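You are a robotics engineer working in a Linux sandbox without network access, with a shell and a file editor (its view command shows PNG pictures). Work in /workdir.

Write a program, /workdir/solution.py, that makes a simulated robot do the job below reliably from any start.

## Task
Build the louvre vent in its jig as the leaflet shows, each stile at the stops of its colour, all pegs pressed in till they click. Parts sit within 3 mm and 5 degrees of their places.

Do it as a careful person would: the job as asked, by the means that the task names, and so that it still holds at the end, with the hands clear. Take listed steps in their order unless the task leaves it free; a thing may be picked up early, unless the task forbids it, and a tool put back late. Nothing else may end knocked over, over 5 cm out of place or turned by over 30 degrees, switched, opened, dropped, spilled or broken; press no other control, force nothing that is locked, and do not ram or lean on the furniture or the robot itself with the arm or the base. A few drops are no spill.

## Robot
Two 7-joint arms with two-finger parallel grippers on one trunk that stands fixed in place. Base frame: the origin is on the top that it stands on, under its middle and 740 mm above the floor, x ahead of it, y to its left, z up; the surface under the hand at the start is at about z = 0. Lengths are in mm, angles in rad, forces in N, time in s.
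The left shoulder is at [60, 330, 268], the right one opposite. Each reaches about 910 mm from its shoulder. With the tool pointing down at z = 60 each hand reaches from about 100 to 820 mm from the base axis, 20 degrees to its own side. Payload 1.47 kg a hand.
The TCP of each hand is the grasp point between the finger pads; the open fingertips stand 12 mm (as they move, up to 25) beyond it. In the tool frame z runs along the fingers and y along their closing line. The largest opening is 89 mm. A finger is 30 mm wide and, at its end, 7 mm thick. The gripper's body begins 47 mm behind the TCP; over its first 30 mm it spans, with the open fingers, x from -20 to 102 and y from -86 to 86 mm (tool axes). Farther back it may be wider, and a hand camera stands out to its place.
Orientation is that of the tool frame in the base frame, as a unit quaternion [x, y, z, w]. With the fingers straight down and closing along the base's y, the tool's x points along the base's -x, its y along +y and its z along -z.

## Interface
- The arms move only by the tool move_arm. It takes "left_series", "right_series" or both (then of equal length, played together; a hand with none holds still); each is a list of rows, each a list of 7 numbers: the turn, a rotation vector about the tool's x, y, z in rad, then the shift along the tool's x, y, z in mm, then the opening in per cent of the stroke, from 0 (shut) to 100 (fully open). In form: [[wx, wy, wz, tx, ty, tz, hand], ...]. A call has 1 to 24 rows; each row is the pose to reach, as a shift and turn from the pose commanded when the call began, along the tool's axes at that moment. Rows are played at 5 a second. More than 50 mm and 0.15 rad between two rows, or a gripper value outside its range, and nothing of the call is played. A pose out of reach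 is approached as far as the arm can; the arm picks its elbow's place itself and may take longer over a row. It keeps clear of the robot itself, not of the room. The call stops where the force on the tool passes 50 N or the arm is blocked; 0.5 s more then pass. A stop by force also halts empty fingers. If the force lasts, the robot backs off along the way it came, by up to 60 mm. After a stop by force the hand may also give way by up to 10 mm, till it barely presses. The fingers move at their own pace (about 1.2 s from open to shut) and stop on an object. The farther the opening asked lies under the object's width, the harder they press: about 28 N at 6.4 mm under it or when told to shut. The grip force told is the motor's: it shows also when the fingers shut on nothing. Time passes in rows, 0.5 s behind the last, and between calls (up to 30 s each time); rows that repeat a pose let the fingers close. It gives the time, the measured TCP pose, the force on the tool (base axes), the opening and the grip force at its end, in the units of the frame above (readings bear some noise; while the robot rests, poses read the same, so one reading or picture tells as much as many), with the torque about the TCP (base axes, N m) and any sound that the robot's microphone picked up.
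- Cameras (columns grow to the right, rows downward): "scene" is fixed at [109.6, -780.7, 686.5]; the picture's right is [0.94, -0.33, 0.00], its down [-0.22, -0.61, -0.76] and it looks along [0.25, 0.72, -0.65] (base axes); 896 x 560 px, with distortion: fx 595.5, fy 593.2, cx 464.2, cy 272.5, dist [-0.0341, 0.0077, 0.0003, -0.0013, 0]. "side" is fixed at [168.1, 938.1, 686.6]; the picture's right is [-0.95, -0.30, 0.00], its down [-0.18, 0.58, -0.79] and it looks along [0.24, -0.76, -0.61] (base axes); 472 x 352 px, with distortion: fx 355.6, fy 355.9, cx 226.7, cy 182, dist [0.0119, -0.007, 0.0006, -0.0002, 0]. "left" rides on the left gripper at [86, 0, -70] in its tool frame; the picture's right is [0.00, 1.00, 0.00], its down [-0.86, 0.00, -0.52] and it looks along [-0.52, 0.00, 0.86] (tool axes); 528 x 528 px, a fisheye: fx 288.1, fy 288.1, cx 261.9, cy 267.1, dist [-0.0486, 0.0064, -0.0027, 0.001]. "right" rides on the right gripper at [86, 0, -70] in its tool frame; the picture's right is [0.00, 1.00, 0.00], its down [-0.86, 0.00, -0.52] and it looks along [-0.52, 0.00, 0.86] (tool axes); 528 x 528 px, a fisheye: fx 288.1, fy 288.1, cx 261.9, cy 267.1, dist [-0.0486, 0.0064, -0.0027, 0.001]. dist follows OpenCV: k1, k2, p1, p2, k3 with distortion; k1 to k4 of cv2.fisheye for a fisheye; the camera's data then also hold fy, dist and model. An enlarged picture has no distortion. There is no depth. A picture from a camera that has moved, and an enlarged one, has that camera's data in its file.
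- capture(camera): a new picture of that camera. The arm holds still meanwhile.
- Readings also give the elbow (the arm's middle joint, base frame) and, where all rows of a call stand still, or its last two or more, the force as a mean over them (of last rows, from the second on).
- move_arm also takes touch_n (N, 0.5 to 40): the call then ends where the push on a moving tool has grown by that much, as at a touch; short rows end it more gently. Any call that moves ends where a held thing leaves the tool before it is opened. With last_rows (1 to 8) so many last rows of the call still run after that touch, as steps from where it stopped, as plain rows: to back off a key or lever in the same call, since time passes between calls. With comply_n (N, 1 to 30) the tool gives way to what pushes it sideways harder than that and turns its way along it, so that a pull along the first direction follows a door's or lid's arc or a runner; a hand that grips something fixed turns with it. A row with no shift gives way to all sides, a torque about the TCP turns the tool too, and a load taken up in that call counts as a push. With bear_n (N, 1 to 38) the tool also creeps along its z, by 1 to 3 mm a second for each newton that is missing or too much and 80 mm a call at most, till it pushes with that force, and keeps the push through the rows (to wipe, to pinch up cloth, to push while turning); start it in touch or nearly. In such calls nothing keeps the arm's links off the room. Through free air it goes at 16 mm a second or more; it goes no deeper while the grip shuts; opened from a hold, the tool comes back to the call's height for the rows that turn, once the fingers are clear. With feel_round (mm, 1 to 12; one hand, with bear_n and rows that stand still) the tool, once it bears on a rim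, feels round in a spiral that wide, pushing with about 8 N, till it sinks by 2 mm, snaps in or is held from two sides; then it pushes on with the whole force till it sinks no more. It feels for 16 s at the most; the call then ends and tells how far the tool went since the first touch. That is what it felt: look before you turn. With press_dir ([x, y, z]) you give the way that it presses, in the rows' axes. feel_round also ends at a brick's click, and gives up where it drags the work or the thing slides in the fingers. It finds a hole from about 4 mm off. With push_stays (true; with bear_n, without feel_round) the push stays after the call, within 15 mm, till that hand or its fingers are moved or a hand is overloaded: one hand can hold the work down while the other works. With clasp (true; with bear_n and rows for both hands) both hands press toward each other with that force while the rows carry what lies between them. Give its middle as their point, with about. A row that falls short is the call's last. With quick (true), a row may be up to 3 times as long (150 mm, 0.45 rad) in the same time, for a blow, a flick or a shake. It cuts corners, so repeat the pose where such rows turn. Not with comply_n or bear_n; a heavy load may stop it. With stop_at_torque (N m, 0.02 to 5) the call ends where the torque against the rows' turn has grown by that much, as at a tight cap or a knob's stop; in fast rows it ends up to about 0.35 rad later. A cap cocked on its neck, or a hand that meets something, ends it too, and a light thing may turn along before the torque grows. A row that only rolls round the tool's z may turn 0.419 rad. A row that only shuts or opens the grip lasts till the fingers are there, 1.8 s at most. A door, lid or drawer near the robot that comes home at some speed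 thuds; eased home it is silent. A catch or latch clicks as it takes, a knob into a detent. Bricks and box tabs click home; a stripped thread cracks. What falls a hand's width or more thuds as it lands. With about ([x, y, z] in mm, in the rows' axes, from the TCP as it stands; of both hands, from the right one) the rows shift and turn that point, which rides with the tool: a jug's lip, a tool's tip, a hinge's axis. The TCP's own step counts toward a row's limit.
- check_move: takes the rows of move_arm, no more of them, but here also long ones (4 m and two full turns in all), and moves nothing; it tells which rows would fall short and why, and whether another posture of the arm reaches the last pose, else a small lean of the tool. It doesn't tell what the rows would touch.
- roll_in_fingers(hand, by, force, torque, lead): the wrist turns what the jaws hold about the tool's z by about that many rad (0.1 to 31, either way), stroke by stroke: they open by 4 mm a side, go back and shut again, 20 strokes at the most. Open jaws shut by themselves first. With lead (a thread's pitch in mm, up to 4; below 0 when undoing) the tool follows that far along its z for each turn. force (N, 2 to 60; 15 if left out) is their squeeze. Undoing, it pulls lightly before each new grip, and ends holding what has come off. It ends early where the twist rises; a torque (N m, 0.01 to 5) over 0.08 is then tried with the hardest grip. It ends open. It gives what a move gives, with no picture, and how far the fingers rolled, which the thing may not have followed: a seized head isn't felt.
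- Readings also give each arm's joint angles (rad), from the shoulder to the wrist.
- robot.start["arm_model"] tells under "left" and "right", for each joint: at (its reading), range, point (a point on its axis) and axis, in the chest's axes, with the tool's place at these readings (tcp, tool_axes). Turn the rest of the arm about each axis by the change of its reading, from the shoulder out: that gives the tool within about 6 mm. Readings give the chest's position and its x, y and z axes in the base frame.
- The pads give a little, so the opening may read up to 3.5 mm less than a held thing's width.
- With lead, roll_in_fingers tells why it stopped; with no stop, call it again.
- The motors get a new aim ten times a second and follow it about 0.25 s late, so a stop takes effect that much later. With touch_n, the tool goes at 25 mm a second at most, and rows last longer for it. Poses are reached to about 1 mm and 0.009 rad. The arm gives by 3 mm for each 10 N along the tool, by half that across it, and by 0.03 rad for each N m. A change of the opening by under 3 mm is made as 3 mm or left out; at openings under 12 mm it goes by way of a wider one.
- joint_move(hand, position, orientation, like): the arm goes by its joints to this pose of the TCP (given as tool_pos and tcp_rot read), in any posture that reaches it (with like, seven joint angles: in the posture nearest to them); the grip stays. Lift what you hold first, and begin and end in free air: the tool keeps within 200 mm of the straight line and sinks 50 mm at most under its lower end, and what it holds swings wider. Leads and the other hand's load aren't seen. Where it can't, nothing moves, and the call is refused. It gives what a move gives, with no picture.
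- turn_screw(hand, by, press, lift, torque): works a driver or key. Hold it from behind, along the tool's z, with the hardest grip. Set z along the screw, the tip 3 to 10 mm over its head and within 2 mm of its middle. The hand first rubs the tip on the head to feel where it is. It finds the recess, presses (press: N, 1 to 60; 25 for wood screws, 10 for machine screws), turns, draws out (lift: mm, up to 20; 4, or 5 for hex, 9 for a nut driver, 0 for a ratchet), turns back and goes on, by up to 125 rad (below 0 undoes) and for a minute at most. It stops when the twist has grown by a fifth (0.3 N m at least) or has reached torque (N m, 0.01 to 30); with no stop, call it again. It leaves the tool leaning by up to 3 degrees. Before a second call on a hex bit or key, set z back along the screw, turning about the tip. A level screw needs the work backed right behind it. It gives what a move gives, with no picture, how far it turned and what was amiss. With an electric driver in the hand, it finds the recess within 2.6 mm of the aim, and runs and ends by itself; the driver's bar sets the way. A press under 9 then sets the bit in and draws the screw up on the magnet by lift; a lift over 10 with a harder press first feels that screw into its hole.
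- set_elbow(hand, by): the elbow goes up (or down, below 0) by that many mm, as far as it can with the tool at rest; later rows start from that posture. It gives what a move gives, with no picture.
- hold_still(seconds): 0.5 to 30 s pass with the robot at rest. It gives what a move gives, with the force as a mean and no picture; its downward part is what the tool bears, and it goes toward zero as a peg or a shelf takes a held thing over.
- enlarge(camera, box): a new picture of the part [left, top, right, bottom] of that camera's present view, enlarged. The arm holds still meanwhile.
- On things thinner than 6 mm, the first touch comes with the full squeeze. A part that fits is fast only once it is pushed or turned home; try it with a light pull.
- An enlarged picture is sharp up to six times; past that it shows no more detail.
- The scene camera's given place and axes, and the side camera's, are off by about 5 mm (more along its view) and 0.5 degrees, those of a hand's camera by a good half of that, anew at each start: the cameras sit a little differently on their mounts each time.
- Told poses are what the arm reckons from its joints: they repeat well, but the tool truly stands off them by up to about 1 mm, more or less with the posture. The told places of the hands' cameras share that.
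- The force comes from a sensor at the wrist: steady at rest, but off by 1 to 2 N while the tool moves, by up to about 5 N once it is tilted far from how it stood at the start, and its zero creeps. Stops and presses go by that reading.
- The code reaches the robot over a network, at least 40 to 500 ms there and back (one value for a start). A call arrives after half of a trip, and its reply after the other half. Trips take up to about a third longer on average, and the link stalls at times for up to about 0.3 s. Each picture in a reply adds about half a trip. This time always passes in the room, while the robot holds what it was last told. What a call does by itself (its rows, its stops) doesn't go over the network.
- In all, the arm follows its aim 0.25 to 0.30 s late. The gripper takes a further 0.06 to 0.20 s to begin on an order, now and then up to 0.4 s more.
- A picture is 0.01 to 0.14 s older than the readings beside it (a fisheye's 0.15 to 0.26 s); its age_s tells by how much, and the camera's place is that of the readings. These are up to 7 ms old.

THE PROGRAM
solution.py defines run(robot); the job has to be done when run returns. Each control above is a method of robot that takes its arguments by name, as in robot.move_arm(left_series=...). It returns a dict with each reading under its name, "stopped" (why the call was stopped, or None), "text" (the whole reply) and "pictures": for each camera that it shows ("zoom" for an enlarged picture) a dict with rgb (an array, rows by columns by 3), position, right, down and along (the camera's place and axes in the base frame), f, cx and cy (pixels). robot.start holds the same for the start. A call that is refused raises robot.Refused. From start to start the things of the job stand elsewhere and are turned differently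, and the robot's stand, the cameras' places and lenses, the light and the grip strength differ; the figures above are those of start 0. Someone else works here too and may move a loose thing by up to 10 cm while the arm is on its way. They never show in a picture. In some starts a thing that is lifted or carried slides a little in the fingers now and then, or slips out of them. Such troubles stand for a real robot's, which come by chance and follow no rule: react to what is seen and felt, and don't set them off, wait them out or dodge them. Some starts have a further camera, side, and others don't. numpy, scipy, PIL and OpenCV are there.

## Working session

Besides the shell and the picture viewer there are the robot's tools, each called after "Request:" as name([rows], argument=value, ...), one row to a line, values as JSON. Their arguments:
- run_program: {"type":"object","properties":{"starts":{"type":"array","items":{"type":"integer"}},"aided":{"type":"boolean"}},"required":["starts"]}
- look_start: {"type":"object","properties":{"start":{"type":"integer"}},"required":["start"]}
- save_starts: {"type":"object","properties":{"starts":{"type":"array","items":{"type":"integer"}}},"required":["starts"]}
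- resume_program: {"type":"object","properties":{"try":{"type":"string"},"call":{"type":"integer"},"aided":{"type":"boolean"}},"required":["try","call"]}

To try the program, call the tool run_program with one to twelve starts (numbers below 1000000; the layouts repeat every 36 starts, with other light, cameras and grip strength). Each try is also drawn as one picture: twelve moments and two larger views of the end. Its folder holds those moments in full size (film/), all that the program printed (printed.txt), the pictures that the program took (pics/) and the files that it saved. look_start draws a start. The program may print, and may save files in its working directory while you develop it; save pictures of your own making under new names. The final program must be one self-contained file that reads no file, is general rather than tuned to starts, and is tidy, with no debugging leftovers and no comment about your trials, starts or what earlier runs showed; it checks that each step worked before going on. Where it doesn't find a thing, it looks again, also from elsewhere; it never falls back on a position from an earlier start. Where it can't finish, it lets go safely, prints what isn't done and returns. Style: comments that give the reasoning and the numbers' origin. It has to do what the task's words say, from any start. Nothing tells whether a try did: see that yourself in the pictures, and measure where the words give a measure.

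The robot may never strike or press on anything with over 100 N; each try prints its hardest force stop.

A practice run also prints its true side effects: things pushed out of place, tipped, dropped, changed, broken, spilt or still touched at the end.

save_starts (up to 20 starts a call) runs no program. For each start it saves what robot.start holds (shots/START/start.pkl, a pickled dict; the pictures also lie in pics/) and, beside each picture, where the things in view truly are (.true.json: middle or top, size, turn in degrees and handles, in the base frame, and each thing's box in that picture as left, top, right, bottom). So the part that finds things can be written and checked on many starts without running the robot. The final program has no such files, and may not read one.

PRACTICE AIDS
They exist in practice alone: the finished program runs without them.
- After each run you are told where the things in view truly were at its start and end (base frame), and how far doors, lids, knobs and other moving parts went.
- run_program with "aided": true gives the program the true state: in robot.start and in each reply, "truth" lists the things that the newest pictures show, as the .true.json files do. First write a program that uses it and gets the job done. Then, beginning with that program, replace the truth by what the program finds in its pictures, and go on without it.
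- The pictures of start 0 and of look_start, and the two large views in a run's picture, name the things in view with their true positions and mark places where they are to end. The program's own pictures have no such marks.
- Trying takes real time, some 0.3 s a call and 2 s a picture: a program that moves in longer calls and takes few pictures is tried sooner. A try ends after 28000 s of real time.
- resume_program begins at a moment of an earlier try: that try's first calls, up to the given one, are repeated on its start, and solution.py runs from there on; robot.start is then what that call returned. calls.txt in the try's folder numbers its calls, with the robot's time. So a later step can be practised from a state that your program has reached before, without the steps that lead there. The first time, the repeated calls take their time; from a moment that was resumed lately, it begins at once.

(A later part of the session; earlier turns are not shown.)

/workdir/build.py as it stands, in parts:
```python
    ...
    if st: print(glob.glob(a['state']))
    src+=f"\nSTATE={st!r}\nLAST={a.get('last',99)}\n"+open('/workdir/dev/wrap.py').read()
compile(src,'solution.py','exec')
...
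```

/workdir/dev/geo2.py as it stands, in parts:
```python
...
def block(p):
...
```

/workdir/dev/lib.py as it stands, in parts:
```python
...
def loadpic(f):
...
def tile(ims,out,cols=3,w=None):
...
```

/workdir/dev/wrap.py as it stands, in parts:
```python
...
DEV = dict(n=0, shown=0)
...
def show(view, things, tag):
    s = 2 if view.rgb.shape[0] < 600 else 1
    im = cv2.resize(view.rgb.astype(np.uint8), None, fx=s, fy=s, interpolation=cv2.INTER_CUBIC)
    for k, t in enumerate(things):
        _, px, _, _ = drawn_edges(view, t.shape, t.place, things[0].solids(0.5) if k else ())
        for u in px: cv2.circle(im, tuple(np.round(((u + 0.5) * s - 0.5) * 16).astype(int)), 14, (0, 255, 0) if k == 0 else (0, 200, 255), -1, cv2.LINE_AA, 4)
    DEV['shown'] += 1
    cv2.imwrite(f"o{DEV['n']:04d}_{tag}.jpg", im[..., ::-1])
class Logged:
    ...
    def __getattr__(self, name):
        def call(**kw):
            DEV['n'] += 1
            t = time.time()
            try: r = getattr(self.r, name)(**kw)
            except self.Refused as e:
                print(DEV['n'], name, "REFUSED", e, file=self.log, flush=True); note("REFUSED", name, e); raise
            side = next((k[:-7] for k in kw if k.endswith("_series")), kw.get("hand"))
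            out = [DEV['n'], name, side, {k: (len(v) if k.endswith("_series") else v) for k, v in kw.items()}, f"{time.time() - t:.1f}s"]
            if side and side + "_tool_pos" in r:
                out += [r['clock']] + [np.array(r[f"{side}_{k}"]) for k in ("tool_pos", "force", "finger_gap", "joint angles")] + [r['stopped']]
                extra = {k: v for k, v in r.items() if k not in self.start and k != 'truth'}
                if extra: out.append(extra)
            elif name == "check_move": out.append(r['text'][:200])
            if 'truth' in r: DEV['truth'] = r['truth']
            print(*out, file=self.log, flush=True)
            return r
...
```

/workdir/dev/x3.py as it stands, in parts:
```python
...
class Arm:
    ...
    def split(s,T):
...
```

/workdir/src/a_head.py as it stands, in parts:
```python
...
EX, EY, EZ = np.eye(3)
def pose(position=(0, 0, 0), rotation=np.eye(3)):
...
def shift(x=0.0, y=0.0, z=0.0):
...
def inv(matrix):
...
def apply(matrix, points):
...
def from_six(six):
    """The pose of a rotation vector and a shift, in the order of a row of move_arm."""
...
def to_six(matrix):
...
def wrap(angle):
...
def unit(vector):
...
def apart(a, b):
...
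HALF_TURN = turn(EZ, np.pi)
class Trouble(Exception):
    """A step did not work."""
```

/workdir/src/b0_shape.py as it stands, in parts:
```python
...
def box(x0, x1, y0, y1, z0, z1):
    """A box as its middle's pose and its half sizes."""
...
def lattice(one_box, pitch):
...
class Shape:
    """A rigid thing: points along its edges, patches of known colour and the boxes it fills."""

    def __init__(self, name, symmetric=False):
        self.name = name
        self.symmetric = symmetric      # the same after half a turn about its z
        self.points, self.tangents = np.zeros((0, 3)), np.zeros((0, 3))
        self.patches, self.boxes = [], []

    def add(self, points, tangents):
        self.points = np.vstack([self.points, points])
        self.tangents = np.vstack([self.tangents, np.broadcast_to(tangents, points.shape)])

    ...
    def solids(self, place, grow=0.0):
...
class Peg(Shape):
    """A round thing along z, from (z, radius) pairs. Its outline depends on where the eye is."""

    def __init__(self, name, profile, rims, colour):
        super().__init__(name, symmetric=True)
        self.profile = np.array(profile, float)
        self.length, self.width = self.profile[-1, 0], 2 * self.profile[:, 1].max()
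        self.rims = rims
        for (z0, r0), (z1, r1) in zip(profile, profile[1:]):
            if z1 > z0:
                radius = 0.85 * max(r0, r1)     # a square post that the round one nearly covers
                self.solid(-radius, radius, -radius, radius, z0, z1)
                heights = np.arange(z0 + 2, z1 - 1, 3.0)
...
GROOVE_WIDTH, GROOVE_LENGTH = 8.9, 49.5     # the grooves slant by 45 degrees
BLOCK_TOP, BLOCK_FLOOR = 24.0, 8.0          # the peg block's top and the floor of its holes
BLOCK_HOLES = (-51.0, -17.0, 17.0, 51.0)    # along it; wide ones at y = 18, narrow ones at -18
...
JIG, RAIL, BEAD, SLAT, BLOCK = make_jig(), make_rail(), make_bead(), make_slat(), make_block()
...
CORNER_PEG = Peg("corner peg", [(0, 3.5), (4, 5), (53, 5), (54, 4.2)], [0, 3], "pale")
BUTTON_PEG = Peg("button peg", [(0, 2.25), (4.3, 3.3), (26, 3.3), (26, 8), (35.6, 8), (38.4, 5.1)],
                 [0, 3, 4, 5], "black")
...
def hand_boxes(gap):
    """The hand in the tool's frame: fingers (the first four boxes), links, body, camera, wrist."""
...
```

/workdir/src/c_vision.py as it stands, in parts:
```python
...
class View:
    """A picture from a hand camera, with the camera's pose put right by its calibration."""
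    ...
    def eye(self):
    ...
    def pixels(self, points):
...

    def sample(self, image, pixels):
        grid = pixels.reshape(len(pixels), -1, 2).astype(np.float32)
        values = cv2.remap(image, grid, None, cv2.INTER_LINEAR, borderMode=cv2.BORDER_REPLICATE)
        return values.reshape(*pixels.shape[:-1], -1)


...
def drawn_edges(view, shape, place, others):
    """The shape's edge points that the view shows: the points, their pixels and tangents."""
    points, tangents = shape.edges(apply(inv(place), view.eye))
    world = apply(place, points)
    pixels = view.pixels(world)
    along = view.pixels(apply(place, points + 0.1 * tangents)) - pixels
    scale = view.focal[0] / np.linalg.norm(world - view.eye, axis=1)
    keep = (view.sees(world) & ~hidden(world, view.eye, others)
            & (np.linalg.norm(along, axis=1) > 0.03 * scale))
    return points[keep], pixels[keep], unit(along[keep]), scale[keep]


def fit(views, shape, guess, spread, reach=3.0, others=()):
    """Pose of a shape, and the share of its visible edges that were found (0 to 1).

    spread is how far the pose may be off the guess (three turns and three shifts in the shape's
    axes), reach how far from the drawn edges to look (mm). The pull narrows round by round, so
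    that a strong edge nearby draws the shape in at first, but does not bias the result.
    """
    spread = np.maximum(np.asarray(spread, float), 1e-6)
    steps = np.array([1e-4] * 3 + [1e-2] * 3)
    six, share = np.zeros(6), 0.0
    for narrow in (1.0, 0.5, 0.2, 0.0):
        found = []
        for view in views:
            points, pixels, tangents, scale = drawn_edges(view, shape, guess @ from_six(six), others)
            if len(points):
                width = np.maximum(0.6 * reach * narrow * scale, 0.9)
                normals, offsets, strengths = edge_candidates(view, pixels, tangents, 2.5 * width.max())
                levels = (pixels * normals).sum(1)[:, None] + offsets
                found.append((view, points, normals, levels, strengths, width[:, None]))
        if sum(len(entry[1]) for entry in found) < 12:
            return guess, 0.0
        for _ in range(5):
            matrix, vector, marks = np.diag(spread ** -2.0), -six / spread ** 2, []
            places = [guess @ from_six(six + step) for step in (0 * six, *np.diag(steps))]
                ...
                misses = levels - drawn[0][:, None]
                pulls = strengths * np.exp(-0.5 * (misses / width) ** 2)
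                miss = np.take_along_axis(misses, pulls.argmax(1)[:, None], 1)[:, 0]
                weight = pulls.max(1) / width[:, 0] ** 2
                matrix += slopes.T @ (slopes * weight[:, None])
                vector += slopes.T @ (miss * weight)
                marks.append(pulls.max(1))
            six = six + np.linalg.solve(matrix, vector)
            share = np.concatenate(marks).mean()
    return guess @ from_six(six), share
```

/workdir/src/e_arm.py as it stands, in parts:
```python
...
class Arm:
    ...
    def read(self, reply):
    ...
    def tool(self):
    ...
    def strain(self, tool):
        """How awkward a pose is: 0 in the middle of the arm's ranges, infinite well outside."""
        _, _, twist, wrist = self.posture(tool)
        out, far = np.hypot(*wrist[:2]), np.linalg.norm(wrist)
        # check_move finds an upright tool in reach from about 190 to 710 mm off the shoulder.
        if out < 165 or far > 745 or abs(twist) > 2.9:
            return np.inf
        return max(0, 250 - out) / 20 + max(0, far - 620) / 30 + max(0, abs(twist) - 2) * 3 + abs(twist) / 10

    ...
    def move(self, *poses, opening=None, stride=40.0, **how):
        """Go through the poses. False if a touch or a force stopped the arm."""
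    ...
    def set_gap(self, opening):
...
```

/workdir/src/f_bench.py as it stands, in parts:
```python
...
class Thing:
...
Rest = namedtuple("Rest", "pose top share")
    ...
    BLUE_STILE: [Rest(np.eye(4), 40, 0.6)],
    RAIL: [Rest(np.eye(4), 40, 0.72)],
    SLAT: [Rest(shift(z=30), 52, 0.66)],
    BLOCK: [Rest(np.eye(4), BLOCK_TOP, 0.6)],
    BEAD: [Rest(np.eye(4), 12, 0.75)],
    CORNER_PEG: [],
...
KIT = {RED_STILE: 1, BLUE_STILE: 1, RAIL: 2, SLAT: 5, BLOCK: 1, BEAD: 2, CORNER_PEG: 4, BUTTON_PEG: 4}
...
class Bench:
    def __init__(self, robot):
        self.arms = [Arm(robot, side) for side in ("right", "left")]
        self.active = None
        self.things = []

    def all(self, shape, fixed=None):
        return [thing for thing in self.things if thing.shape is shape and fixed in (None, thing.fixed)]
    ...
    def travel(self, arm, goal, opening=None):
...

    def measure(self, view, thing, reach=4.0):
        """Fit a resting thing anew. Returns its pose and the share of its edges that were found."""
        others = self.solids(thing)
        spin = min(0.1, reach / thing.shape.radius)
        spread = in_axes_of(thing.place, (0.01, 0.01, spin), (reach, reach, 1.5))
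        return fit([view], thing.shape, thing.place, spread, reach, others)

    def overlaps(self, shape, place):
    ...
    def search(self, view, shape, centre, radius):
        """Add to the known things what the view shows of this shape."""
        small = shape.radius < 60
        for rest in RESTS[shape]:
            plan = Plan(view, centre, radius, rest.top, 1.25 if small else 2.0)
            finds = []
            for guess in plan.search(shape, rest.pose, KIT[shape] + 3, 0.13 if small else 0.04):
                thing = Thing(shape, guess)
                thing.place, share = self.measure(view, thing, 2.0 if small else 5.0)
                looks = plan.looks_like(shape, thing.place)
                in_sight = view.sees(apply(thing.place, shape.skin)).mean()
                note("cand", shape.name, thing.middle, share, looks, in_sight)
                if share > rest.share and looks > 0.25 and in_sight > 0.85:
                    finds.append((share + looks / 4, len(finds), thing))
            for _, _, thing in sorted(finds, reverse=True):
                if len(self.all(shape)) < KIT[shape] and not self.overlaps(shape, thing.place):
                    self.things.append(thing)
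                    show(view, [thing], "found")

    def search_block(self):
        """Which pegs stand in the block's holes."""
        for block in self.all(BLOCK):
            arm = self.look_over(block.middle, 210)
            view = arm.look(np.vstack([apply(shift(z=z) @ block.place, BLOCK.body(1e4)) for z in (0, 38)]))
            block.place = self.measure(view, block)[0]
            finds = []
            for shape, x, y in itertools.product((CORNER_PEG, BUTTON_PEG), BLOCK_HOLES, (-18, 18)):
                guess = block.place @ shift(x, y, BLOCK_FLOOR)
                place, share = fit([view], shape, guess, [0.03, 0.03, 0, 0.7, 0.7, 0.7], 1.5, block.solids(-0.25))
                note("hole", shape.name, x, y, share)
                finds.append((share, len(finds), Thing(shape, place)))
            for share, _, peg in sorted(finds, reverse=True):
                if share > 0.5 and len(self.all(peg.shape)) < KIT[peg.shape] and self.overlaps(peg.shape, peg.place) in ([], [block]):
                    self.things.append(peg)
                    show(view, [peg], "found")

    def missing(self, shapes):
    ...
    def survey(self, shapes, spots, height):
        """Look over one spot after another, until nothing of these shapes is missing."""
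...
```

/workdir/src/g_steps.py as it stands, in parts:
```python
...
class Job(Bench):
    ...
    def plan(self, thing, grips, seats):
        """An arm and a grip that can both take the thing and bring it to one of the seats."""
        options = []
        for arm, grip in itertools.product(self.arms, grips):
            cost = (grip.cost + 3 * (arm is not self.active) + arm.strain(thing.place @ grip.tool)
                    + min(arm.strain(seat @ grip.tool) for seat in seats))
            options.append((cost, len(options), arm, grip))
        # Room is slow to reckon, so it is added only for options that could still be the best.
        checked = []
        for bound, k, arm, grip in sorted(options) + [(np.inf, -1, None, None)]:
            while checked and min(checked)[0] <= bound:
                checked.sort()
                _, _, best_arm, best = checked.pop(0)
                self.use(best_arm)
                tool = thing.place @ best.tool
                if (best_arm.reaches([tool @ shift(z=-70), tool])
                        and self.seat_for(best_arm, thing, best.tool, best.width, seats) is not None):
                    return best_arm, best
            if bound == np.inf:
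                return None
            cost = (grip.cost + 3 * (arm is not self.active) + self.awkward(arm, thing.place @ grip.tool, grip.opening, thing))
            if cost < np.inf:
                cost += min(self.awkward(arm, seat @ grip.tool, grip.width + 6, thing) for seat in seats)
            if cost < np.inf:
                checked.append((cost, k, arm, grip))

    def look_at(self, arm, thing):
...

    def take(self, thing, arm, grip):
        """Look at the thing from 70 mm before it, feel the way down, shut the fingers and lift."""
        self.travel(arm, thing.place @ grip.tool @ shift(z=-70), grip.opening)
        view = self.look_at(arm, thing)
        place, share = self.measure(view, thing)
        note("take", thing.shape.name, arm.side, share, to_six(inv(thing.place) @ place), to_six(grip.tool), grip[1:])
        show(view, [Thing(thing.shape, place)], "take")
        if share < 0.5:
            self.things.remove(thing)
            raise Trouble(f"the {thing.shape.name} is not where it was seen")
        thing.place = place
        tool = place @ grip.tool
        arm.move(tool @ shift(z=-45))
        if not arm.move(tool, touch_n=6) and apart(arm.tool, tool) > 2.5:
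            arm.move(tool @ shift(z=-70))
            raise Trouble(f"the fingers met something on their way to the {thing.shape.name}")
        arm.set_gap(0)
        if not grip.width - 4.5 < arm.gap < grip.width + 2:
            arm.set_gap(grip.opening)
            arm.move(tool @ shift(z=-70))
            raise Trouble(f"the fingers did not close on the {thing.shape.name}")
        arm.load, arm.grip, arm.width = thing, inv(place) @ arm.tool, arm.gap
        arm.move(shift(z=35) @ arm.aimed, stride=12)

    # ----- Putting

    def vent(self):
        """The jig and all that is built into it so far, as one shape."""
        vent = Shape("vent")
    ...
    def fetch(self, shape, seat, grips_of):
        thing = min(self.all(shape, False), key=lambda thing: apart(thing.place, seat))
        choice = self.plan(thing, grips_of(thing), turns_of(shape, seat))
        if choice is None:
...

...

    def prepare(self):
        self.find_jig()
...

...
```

View /workdir/pics/m1.png

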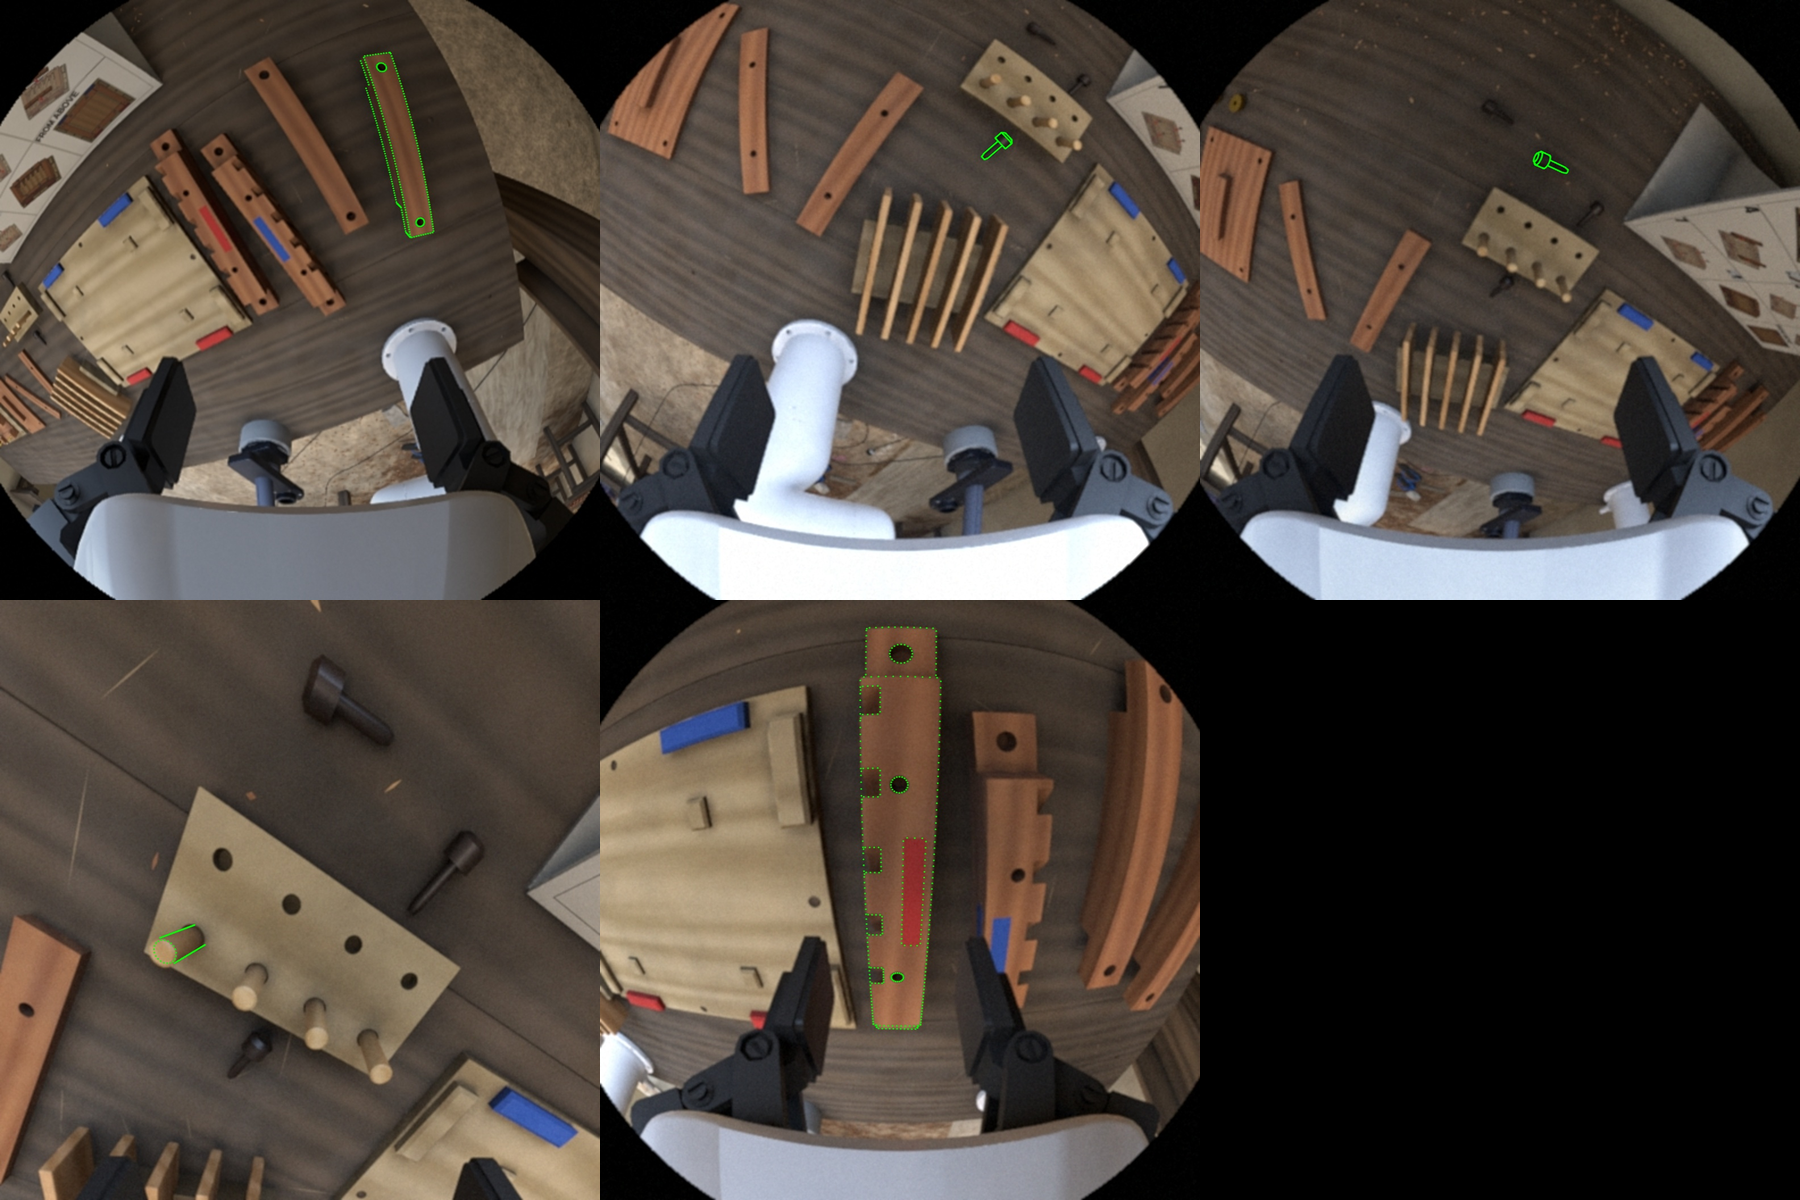

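```bash
cd /workdir; cat > dev/off.py <<'E'
# offline helpers: load the sources, views with a run's calibration
import sys; sys.path.insert(0,'/workdir/dev')
from lib import *
import pickle
def note(*a): print(*a)
def show(*a): pass
for _f in sorted(glob.glob('/workdir/src/*.py')): exec(compile(open(_f).read(),_f,'exec'))
CAM=pose((86,0,-70),np.array([[0,1,0],[-0.8558,0,-0.5173],[-0.5173,0,0.8558]]).T)
def state(run,k='*'): return pickle.load(open(sorted(glob.glob(f'/workdir/runs/{run}*/state{k}*.pkl'))[-1],'rb'))
def getview(run,n,arm,gap=88.8):
    f=glob.glob(f'/workdir/runs/{run}*/pics/{n:03d}_*.png')[0]
    v=View(loadpic(f),inv(arm['origin']),arm['mount'],[],arm['tint'])
    v.tool=inv(arm['origin'])@v.told@inv(CAM); v.blockers=[(v.tool@m,h+1) for m,h in hand_boxes(gap)[:8]]
    return v
def overlay(view,items,s=2,others=()):
    im=cv2.resize(view.rgb.astype(np.uint8),None,fx=s,fy=s,interpolation=cv2.INTER_CUBIC)
    for shape,place in items:
        _,px,_,_=drawn_edges(view,shape,place,others)
        for u in px: cv2.circle(im,tuple(np.round(((u+0.5)*s-0.5)*16).astype(int)),14,(0,255,0),-1,cv2.LINE_AA,4)
    return im
E
cat > dev/m3.py <<'E'
from off import *
st=state('007'); L=st['arms'][1]
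V=[getview('007',60,L),getview('005',87,L),getview('005',91,L),getview('007',57,L)]
P=[d['place'] for n,d in st['things'] if n=='peg block'][0]; print(to_six(P))
for v in V:
    T,q=fit([v],BLOCK,P,[.01,.01,.02,3,3,6],4); print(to_six(T),q)
T,q=fit(V,BLOCK,P,[.01,.01,.02,3,3,6],4); print(to_six(T),q)
pegs=[]
for x in BLOCK_HOLES:
    G,q=fit(V[:3],CORNER_PEG,T@shift(x,18,8),[.03,.03,0,2,2,4],3,BLOCK.solids(T,-.25)); print(to_six(inv(T)@G),q,G[2,3]); pegs.append((CORNER_PEG,G))
tile([overlay(v,[(BLOCK,T)]+pegs,others=BLOCK.solids(T,-.3)) for v in V[:3]],'pics/m1.png',3,660)
E
cd dev; python3 m3.py 2>&1 | tail; cd ..; ls pics dev/pics 2>/dev/null
```

```text
Traceback (most recent call last):
  File "/workdir/dev/m3.py", line 3, in <module>
    V=[getview('007',60,L),getview('005',87,L),getview('005',91,L),getview('007',57,L)]
                                                                   ~~~~~~~^^^^^^^^^^^^
  File "/workdir/dev/off.py", line 11, in getview
    f=glob.glob(f'/workdir/runs/{run}*/pics/{n:03d}_*.png')[0]
      ~~~~~~~~~~~~~~~~~~~~~~~~~~~~~~~~~~~~~~~~~~~~~~~~~~~~~^^^
IndexError: list index out of range
pics:
m1.png
m2.png
m3.png
```

```bash
cd /workdir; ls runs/007_start0/pics/*.png | xargs -n1 basename | tr '\n' ' '; grep -c . runs/007_start0/calls.txt; sed -n '50,62p' runs/007_start0/calls.txt; grep -n "capture\|enlarge" runs/007_start0/log.txt | cut -c1-40 | tr '\n' ';'
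```

```text
000_left.png 000_right.png 000_scene.png 000_side.png 006_right.png 010_right.png 014_right.png 017_right.png 021_right.png 024_right.png 032_left.png 035_left.png 040_left.png 043_left.png 047_left.png 050_left.png 054_left.png 060_right.png 065_left.png 069_left.png 073_zoom.png 079_left.png 68
50 74.0 s capture
51 79.8 s move_arm
52 79.9 s check_move
53 81.8 s move_arm
54 82.0 s capture
55 85.9 s check_move
56 87.9 s move_arm
57 88.1 s capture
58 89.4 s check_move
59 91.3 s move_arm
60 91.5 s enlarge
61 92.0 s check_move
62 92.2 s check_move
5:5 capture None {'camera': 'right'} 0.9;8:8 capture None {'camera': 'right'} 0.8;11:11 capture None {'camera': 'right'} 1;14:14 capture None {'camera': 'right'} 0;17:17 capture None {'camera': 'right'} 1;20:20 capture None {'camera': 'right'} 0;26:26 capture None {'camera': 'left'} 1.;29:29 capture None {'camera': 'left'} 0.;33:33 capture None {'camera': 'left'} 0.;36:36 capture None {'camera': 'left'} 0.;39:39 capture None {'camera': 'left'} 1.;42:42 capture None {'camera': 'left'} 0.;45:45 capture None {'camera': 'left'} 1.;50:50 capture None {'camera': 'right'} 1;54:54 capture None {'camera': 'left'} 0.;57:57 capture None {'camera': 'left'} 0.;60:60 enlarge None {'camera': 'left', 'b;65:65 capture None {'camera': 'left'} 1.;
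```

```bash
cd /workdir; python3 - <<'E'
s=open('dev/off.py').read()
s=s.replace("""    f=glob.glob(f'/workdir/runs/{run}*/pics/{n:03d}_*.png')[0]
""","""    f=picfile(run,n)
""").replace("def getview(","""def picfile(run,n):
    d=glob.glob(f'/workdir/runs/{run}*')[0]
    if not os.path.exists(d+'/log.txt'): return glob.glob(f'{d}/pics/{n:03d}_*.png')[0]
    ns=[int(l.split()[0]) for l in open(d+'/log.txt') if l.split()[1] in ('capture','enlarge')]
    fs=sorted(glob.glob(d+'/pics/*.png'),key=lambda f:int(os.path.basename(f).split('_')[0]))
    return fs[len(fs)-len(ns):][ns.index(n)]
def getview(""")
open('dev/off.py','w').write(s)
E
python3 dev/m3.py
```

```text
[  0.     0.01   1.57 124.92 263.99  -4.26]
[  0.01   0.01   1.57 124.84 263.99  -4.28] 0.8364315180367997
[ -0.    -0.     1.58 126.17 264.58  -3.78] 0.8050574978314027
[ -0.     0.     1.57 124.81 264.44  -4.34] 0.7634387525871085
[  0.02   0.04   1.57 124.01 264.53  -5.46] 0.6760977074299269
[ -0.     0.01   1.57 124.82 264.25  -4.18] 0.5908613531049285
[  0.05   0.01   0.   -51.45  19.36  12.28] 0.45262672574475554 8.40726780705138
[  0.04  -0.02   0.   -16.38  18.9   12.2 ] 0.36629154929003455 8.128643257086843
[ 0.01  0.06 -0.   12.78 17.41 12.3 ] 0.49107068930147896 8.067916538508712
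[ 0.    0.02  0.   49.36 17.26 12.  ] 0.5395881141616775 7.559928157673446
```

View /workdir/pics/m1.png

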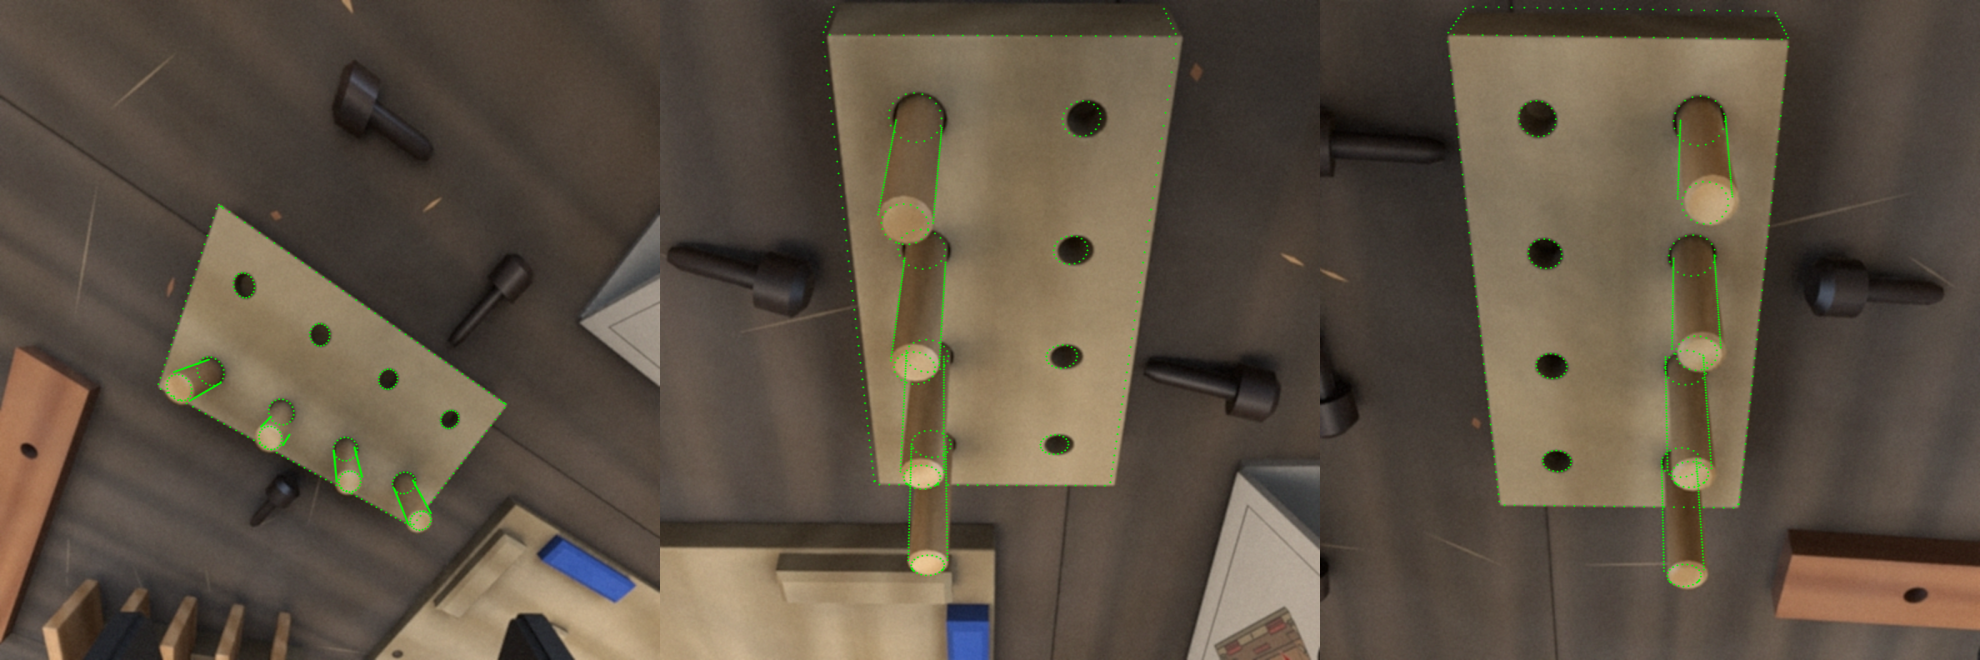

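```bash
cd /workdir; python3 - <<'E'
def sub(f,*pairs):
    s=open(f).read()
    for a,b in zip(pairs[::2],pairs[1::2]):
        assert s.count(a)==1,(f,a,s.count(a)); s=s.replace(a,b)
    open(f,'w').write(s)
open('dev/sub.py','w').write('''def sub(f,*pairs):
    f='/workdir/'+f
    s=open(f).read()
    for a,b in zip(pairs[::2],pairs[1::2]):
        assert s.count(a)==1,(f,a,s.count(a)); s=s.replace(a,b)
    open(f,'w').write(s)
''')
sub('src/b0_shape.py','= 24.0, 8.0 ','= 20.0, 8.0 ')
sub('src/c_vision.py','''    return points[keep], pixels[keep], unit(along[keep]), scale[keep]''','''    return points[keep], pixels[keep], unit(along[keep]), scale[keep], np.abs(tangents[keep] @ shape.axis) > 0.9''',
'''            points, pixels, tangents, scale = drawn_edges(view, shape, guess @ from_six(six), others)
            if len(points):
''','''            points, pixels, tangents, scale, along = drawn_edges(view, shape, guess @ from_six(six), others)
            if len(points):
                lengthwise.append(along)
''','        found = []\n','        found, lengthwise = [], []\n',
'''            share = np.concatenate(marks).mean()
    return guess @ from_six(six), share''','''    # A bar that has slid along itself still has its long edges, so its cross edges count as much.
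    marks, lengthwise = np.concatenate(marks), np.concatenate(lengthwise)
    groups = [group for group in (marks[lengthwise], marks[~lengthwise]) if len(group) > 5]
    return guess @ from_six(six), np.mean([group.mean() for group in groups])''',
"    six, share = np.zeros(6), 0.0\n","    six = np.zeros(6)\n")
sub('src/b0_shape.py','''the boxes it fills."""
''','''the boxes it fills."""

    axis = EX       # its long direction
''','''where the eye is."""
''','''where the eye is."""

    axis = EZ
''')
sub('dev/wrap.py','_, px, _, _ = drawn','_, px, *_ = drawn',"if k not in self.start and k != 'truth'","if k not in self.start and k != 'truth' and 'joints allow' not in k",
'''f"o{DEV['n']:04d}_{tag}.jpg"''','''f"o{DEV['n']:04d}_{tag}{DEV['shown'] if tag == 'found' else ''}.jpg"''')
sub('dev/off.py','_,px,_,_=','_,px,*_=')
sub('src/f_bench.py','''            finds = []
            for shape, x, y in itertools.product((CORNER_PEG, BUTTON_PEG), BLOCK_HOLES, (-18, 18)):
                guess = block.place @ shift(x, y, BLOCK_FLOOR)
                place, share = fit([view], shape, guess, [0.03, 0.03, 0, 0.7, 0.7, 0.7], 1.5, block.solids(-0.25))
                note("hole", shape.name, x, y, share)
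                finds.append((share, len(finds), Thing(shape, place)))
            for share, _, peg in sorted(finds, reverse=True):
                if share > 0.5 and len(self.all(peg.shape)) < KIT[peg.shape] and self.overlaps(peg.shape, peg.place) in ([], [block]):
                    self.things.append(peg)
                    show(view, [peg], "found")
''','''            block.place = max((self.measure(view, Thing(BLOCK, block.place @ spin), but=block) for spin in (np.eye(4), HALF_TURN)),
                              key=lambda result: result[1])[0]
            top = np.median(view.brightness(apply(block.place, [(x, 0, BLOCK_TOP) for x in BLOCK_HOLES])))
            for x, y in itertools.product(BLOCK_HOLES, (18, -18)):
                foot = block.place @ shift(x, y, BLOCK_FLOOR)
                # A pale peg fills its hole with light; a black one shows by its outline.
                light = np.median(view.brightness(apply(foot, lattice(box(-2, 2, -2, 2, 12, 12), 2)))) / top
                share = fit([view], BUTTON_PEG, foot, [0.03, 0.03, 0, 0.7, 0.7, 0.7], 1.5, block.solids(-0.25))[1]
                shape = CORNER_PEG if y > 0 and light > 0.45 else BUTTON_PEG if share > 0.5 else None
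                note("hole", x, y, light, share)
                if shape in self.missing(KIT) and self.overlaps(shape, foot) in ([], [block]):
                    self.things.append(Thing(shape, foot))
''','''    def measure(self, view, thing, reach=4.0):''','''    def measure(self, view, thing, reach=4.0, but=None):''',
"others = self.solids(thing)\n","others = self.solids(thing, but)\n",
'''            block.place = self.measure(view, block)[0]
''','',
"                note(\"cand\", shape.name, thing.middle, share, looks, in_sight)\n","                note(\"cand\", shape.name, thing.middle, share, looks, in_sight) if share > 0.45 and looks > 0.1 else 0\n",
"        self.things = []\n","        self.things = []\n        self.lost_at = np.zeros(3)      # where a thing was last known to be before it went missing\n",
"    RAIL: [Rest(np.eye(4), 40, 0.72)]","    RAIL: [Rest(np.eye(4), 40, 0.62)]","52, 0.66)","52, 0.55)","12, 0.75)","12, 0.65)",
)
sub('src/c_vision.py','''    def sample(self, image, pixels):''','''    def brightness(self, points):
        return self.sample(self.rgb, self.pixels(points)).mean(-1)

    def sample(self, image, pixels):''')
s=open('src/g_steps.py').read()
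a=s.index('    def take(self'); b=s.index('    # ----- Putting')
s=s[:a]+'''    def lose(self, thing, why):
        self.things.remove(thing)
        self.lost_at = thing.middle
        return Trouble(f"the {thing.shape.name} {why}")

    def confirm(self, arm, thing):
        """Measure a resting thing from where the hand is. False if it is not there any more."""
        view = self.look_at(arm, thing)
        place, share = self.measure(view, thing)
        note("confirm", thing.shape.name, arm.side, share, to_six(inv(thing.place) @ place))
        show(view, [Thing(thing.shape, place)], "take")
        if share > (0.3 if thing.shape is CORNER_PEG else 0.5):
            thing.place = place
            return True
        return False

    def take(self, thing, arm, grip):
        """Look at the thing from 70 mm before it, feel the way down, look again, grip and lift."""
        note("take", to_six(grip.tool), grip[1:])
        self.travel(arm, thing.place @ grip.tool @ shift(z=-70), grip.opening)
        if not self.confirm(arm, thing):
            raise self.lose(thing, "is not where it was seen")
        tool = thing.place @ grip.tool
        arm.move(tool @ shift(z=-45), tool, tool, touch_n=6)
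        if apart(arm.tool, tool) > 2.5 or not self.confirm(arm, thing) or apart(arm.tool, thing.place @ grip.tool) > 4:
            arm.move(tool @ shift(z=-70))
            raise self.lose(thing, "did not come between the fingers")
        arm.set_gap(0)
        if not grip.width - 4.5 < arm.gap < grip.width + 2:
            arm.set_gap(grip.opening)
            arm.move(tool @ shift(z=-70))
            raise self.lose(thing, "was not gripped")
        arm.load, arm.grip, arm.width = thing, inv(thing.place) @ arm.tool, arm.gap
        arm.move(shift(z=35) @ arm.aimed, stride=12)

'''+s[b:]
s=s.replace('''        thing = min(self.all(shape, False), key''','''        if shape in self.missing(KIT):
            self.survey([shape], [self.lost_at[:2]], 300)
        if not self.all(shape, False):
            raise Trouble(f"no {shape.name} was found")
        thing = min(self.all(shape, False), key''')
s=s.replace('''    def prepare(self):''','''    def attempt(self, name, step):
        for _ in range(3):
            try:
                return step()
            except Trouble as trouble:
                print(f"{name}: {trouble}")
                if any(arm.load for arm in self.arms):
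                    raise
        raise Trouble(name)

    def prepare(self):''')
open('src/g_steps.py','w').write(s)
sub('src/g_steps.py',"cost = (grip.cost + 3 * (arm is not self.active) + arm.strain","cost = (grip.cost + 1 * (arm is not self.active) + arm.strain","cost = (grip.cost + 3 * (arm is not self.active) + self.awk","cost = (grip.cost + 1 * (arm is not self.active) + self.awk")
sub('src/e_arm.py',"max(0, far - 620) / 30","max(0, far - 520) / 50")
E
python3 build.py
```

```text
(no output)
```

Request:
run_program(starts=[0])

```text
start 0: the program ran to its end; ended at 186 s after 130 calls; force stops 0; side effects: none; picture: runs/008_start0/film.png
truly, at the start (base frame, mm): red-marked stile middle [383.0, -179.0, 20.0], turned -3.0 degrees; lapped rail middle [411.0, -323.0, 20.0], turned 90.0 degrees; cover bead middle [335.0, 402.0, 6.0], turned -4.0 degrees; blue-marked stile middle [339.0, -241.0, 20.0], turned 4.0 degrees; lapped rail middle [366.0, -413.0, 20.0], turned 77.0 degrees; cover bead middle [335.0, 534.0, 6.0], turned -151.0 degrees; louvre slat middle [242.0, 328.0, 30.0], turned 93.0 degrees; louvre slat middle [251.0, 300.0, 30.0], turned 93.0 degrees; louvre slat middle [261.0, 271.0, 30.0], turned 93.0 degrees; louvre slat middle [270.0, 242.0, 30.0], turned 93.0 degrees; louvre slat middle [279.0, 214.0, 30.0], turned 93.0 degrees; corner peg middle [472.0, 331.0, 35.0], turned -90.0 degrees; button peg middle [597.0, 386.0, 6.0], turned -50.0 degrees; corner peg middle [472.0, 297.0, 35.0], turned -90.0 degrees; button peg middle [421.0, 280.0, 6.0], turned 124.0 degrees; corner peg middle [472.0, 263.0, 35.0], turned -90.0 degrees
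truly, at the end (base frame, mm): red-marked stile middle [274.0, 15.0, 32.0], turned -90.0 degrees; lapped rail middle [411.0, -323.0, 20.0], turned 90.0 degrees; cover bead middle [335.0, 402.0, 6.0], turned -4.0 degrees; blue-marked stile middle [456.0, 16.0, 32.0], turned -90.0 degrees; lapped rail middle [366.0, -413.0, 20.0], turned 77.0 degrees; cover bead middle [335.0, 534.0, 6.0], turned -151.0 degrees; louvre slat middle [243.0, 326.0, 30.0], turned -73.0 degrees; louvre slat middle [252.0, 297.0, 30.0], turned -71.0 degrees; louvre slat middle [261.0, 268.0, 30.0], turned -72.0 degrees; louvre slat middle [270.0, 239.0, 30.0], turned 107.0 degrees; louvre slat middle [366.0, 87.0, 33.0], turned 90.0 degrees; corner peg middle [472.0, 331.0, 35.0], turned -90.0 degrees; button peg middle [597.0, 386.0, 6.0], turned -50.0 degrees; corner peg middle [472.0, 297.0, 35.0], turned -90.0 degrees; button peg middle [421.0, 280.0, 6.0], turned 124.0 degrees; corner peg middle [472.0, 263.0, 35.0], turned -90.0 degrees
<[0.1 0.2 0.2] [-0.2  0.4  0.2]>
[88] in <[ 0.3 -0.1  0.1] [-0.3  0.3  0. ]> [-0.9 -1.2  4.2]
[92] sight 0.77 <[0.1 0.3 0.1] [0.3 0.2 0.3]>
[92] inspect blue stile 0.77 <[0.4 0.2 0. ] [-0.4 -0.1  0. ]> 0.64
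[92] ===== 3 slat 1 146s
[94] take <[-180.    0.    0.] [ 0.  -0.  26.8]> (8, 14, np.float64(1.0))
[96] confirm slat right 0.89 <[-0.   0.8 -0.3] [ 0.4  0.2 -0.8]>
[98] confirm slat right 0.80 <[ 0.3 -0.4  0.2] [ 0.  -0.3  0.6]>
[103] held 0.79 <[-0.4 -0.4 -0.8] [-0.4  0.2  0.8]>
[103] sight 0.81 <[0.1 0.3 0.1] [-0.5 -0.7  0.1]>
[105] in <[-0.1 -0.4 -0.1] [ 1.3 -0.   0.5]> [-1.1 -4.7  7.1]
[109] sight 0.79 <[-0.1  0.5  0.2] [-0.4 -0.4  0.2]>
[109] inspect slat 0.85 <[0.  0.4 0.4] [ 0.  -0.3  1.7]> 2.47
slat 1: the slat is not in its seat
[111] take <[-180.    0.    0.] [ 0.  -0.  26.8]> (8, 18, np.float64(0.0))
[113] confirm slat right 0.87 <[-0.   0.1 -0.3] [1.2 0.3 3.3]>
[115] confirm slat right 0.74 <[ 0.  -0.9 -0.1] [-3.8 -0.4 -1.7]>
slat 1: the slat did not come between the fingers
[119] cand slat [-103.87  255.75   30.63] 0.84 1.00 1.00
[119] cand slat [-94.91 227.36  30.59] 0.87 0.54 1.00
[119] cand slat [-113.11  284.27   30.48] 0.82 0.30 1.00
[119] cand slat [-122.65  313.55   29.59] 0.77 0.41 1.00
[119] cand slat [15.77 69.06 29.8 ] 0.49 0.37 1.00
[121] take <[-180.    0.    0.] [ 0.  -0.  26.8]> (8, 14, np.float64(1.0))
[124] confirm slat right 0.91 <[-0.1  0.7 -0.4] [ 3.1 -1.  -0.4]>
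[126] confirm slat right 0.74 <[ 0.  -0.4  0.5] [-2.3  1.2  1.1]>
slat 1: the right hand was stopped on its way: stopped in row 5 (right hand): the held thing left the tool; the commanded pose is now the measured one
Traceback (most recent call last):
  File "solution.py", line 1409, in run
    (job.attempt(name, step) if hasattr(job, 'attempt') else step())
     ~~~~~~~~~~~^^^^^^^^^^^^
  File "solution.py", line 1314, in attempt
    return step()
  File "solution.py", line 1276, in put_slat
    self.lay_in(SLAT, seat, way)
    ~~~~~~~~~~~^^^^^^^^^^^^^^^^^
  File "solution.py", line 1259, in lay_in
    seen = self.hold_over(arm, way[0])
  File "solution.py", line 1208, in hold_over
    self.travel(arm, hover @ arm.grip)
    ~~~~~~~~~~~^^^^^^^^^^^^^^^^^^^^^^^
  File "solution.py", line 876, in travel
    raise Trouble(f"the {arm.side} hand was stopped on its way: {arm.stopped}")
<run_path>.Trouble: the right hand was stopped on its way: stopped in row 5 (right hand): the held thing left the tool; the commanded pose is now the measured one

[130] end 211s cpu 22s
```

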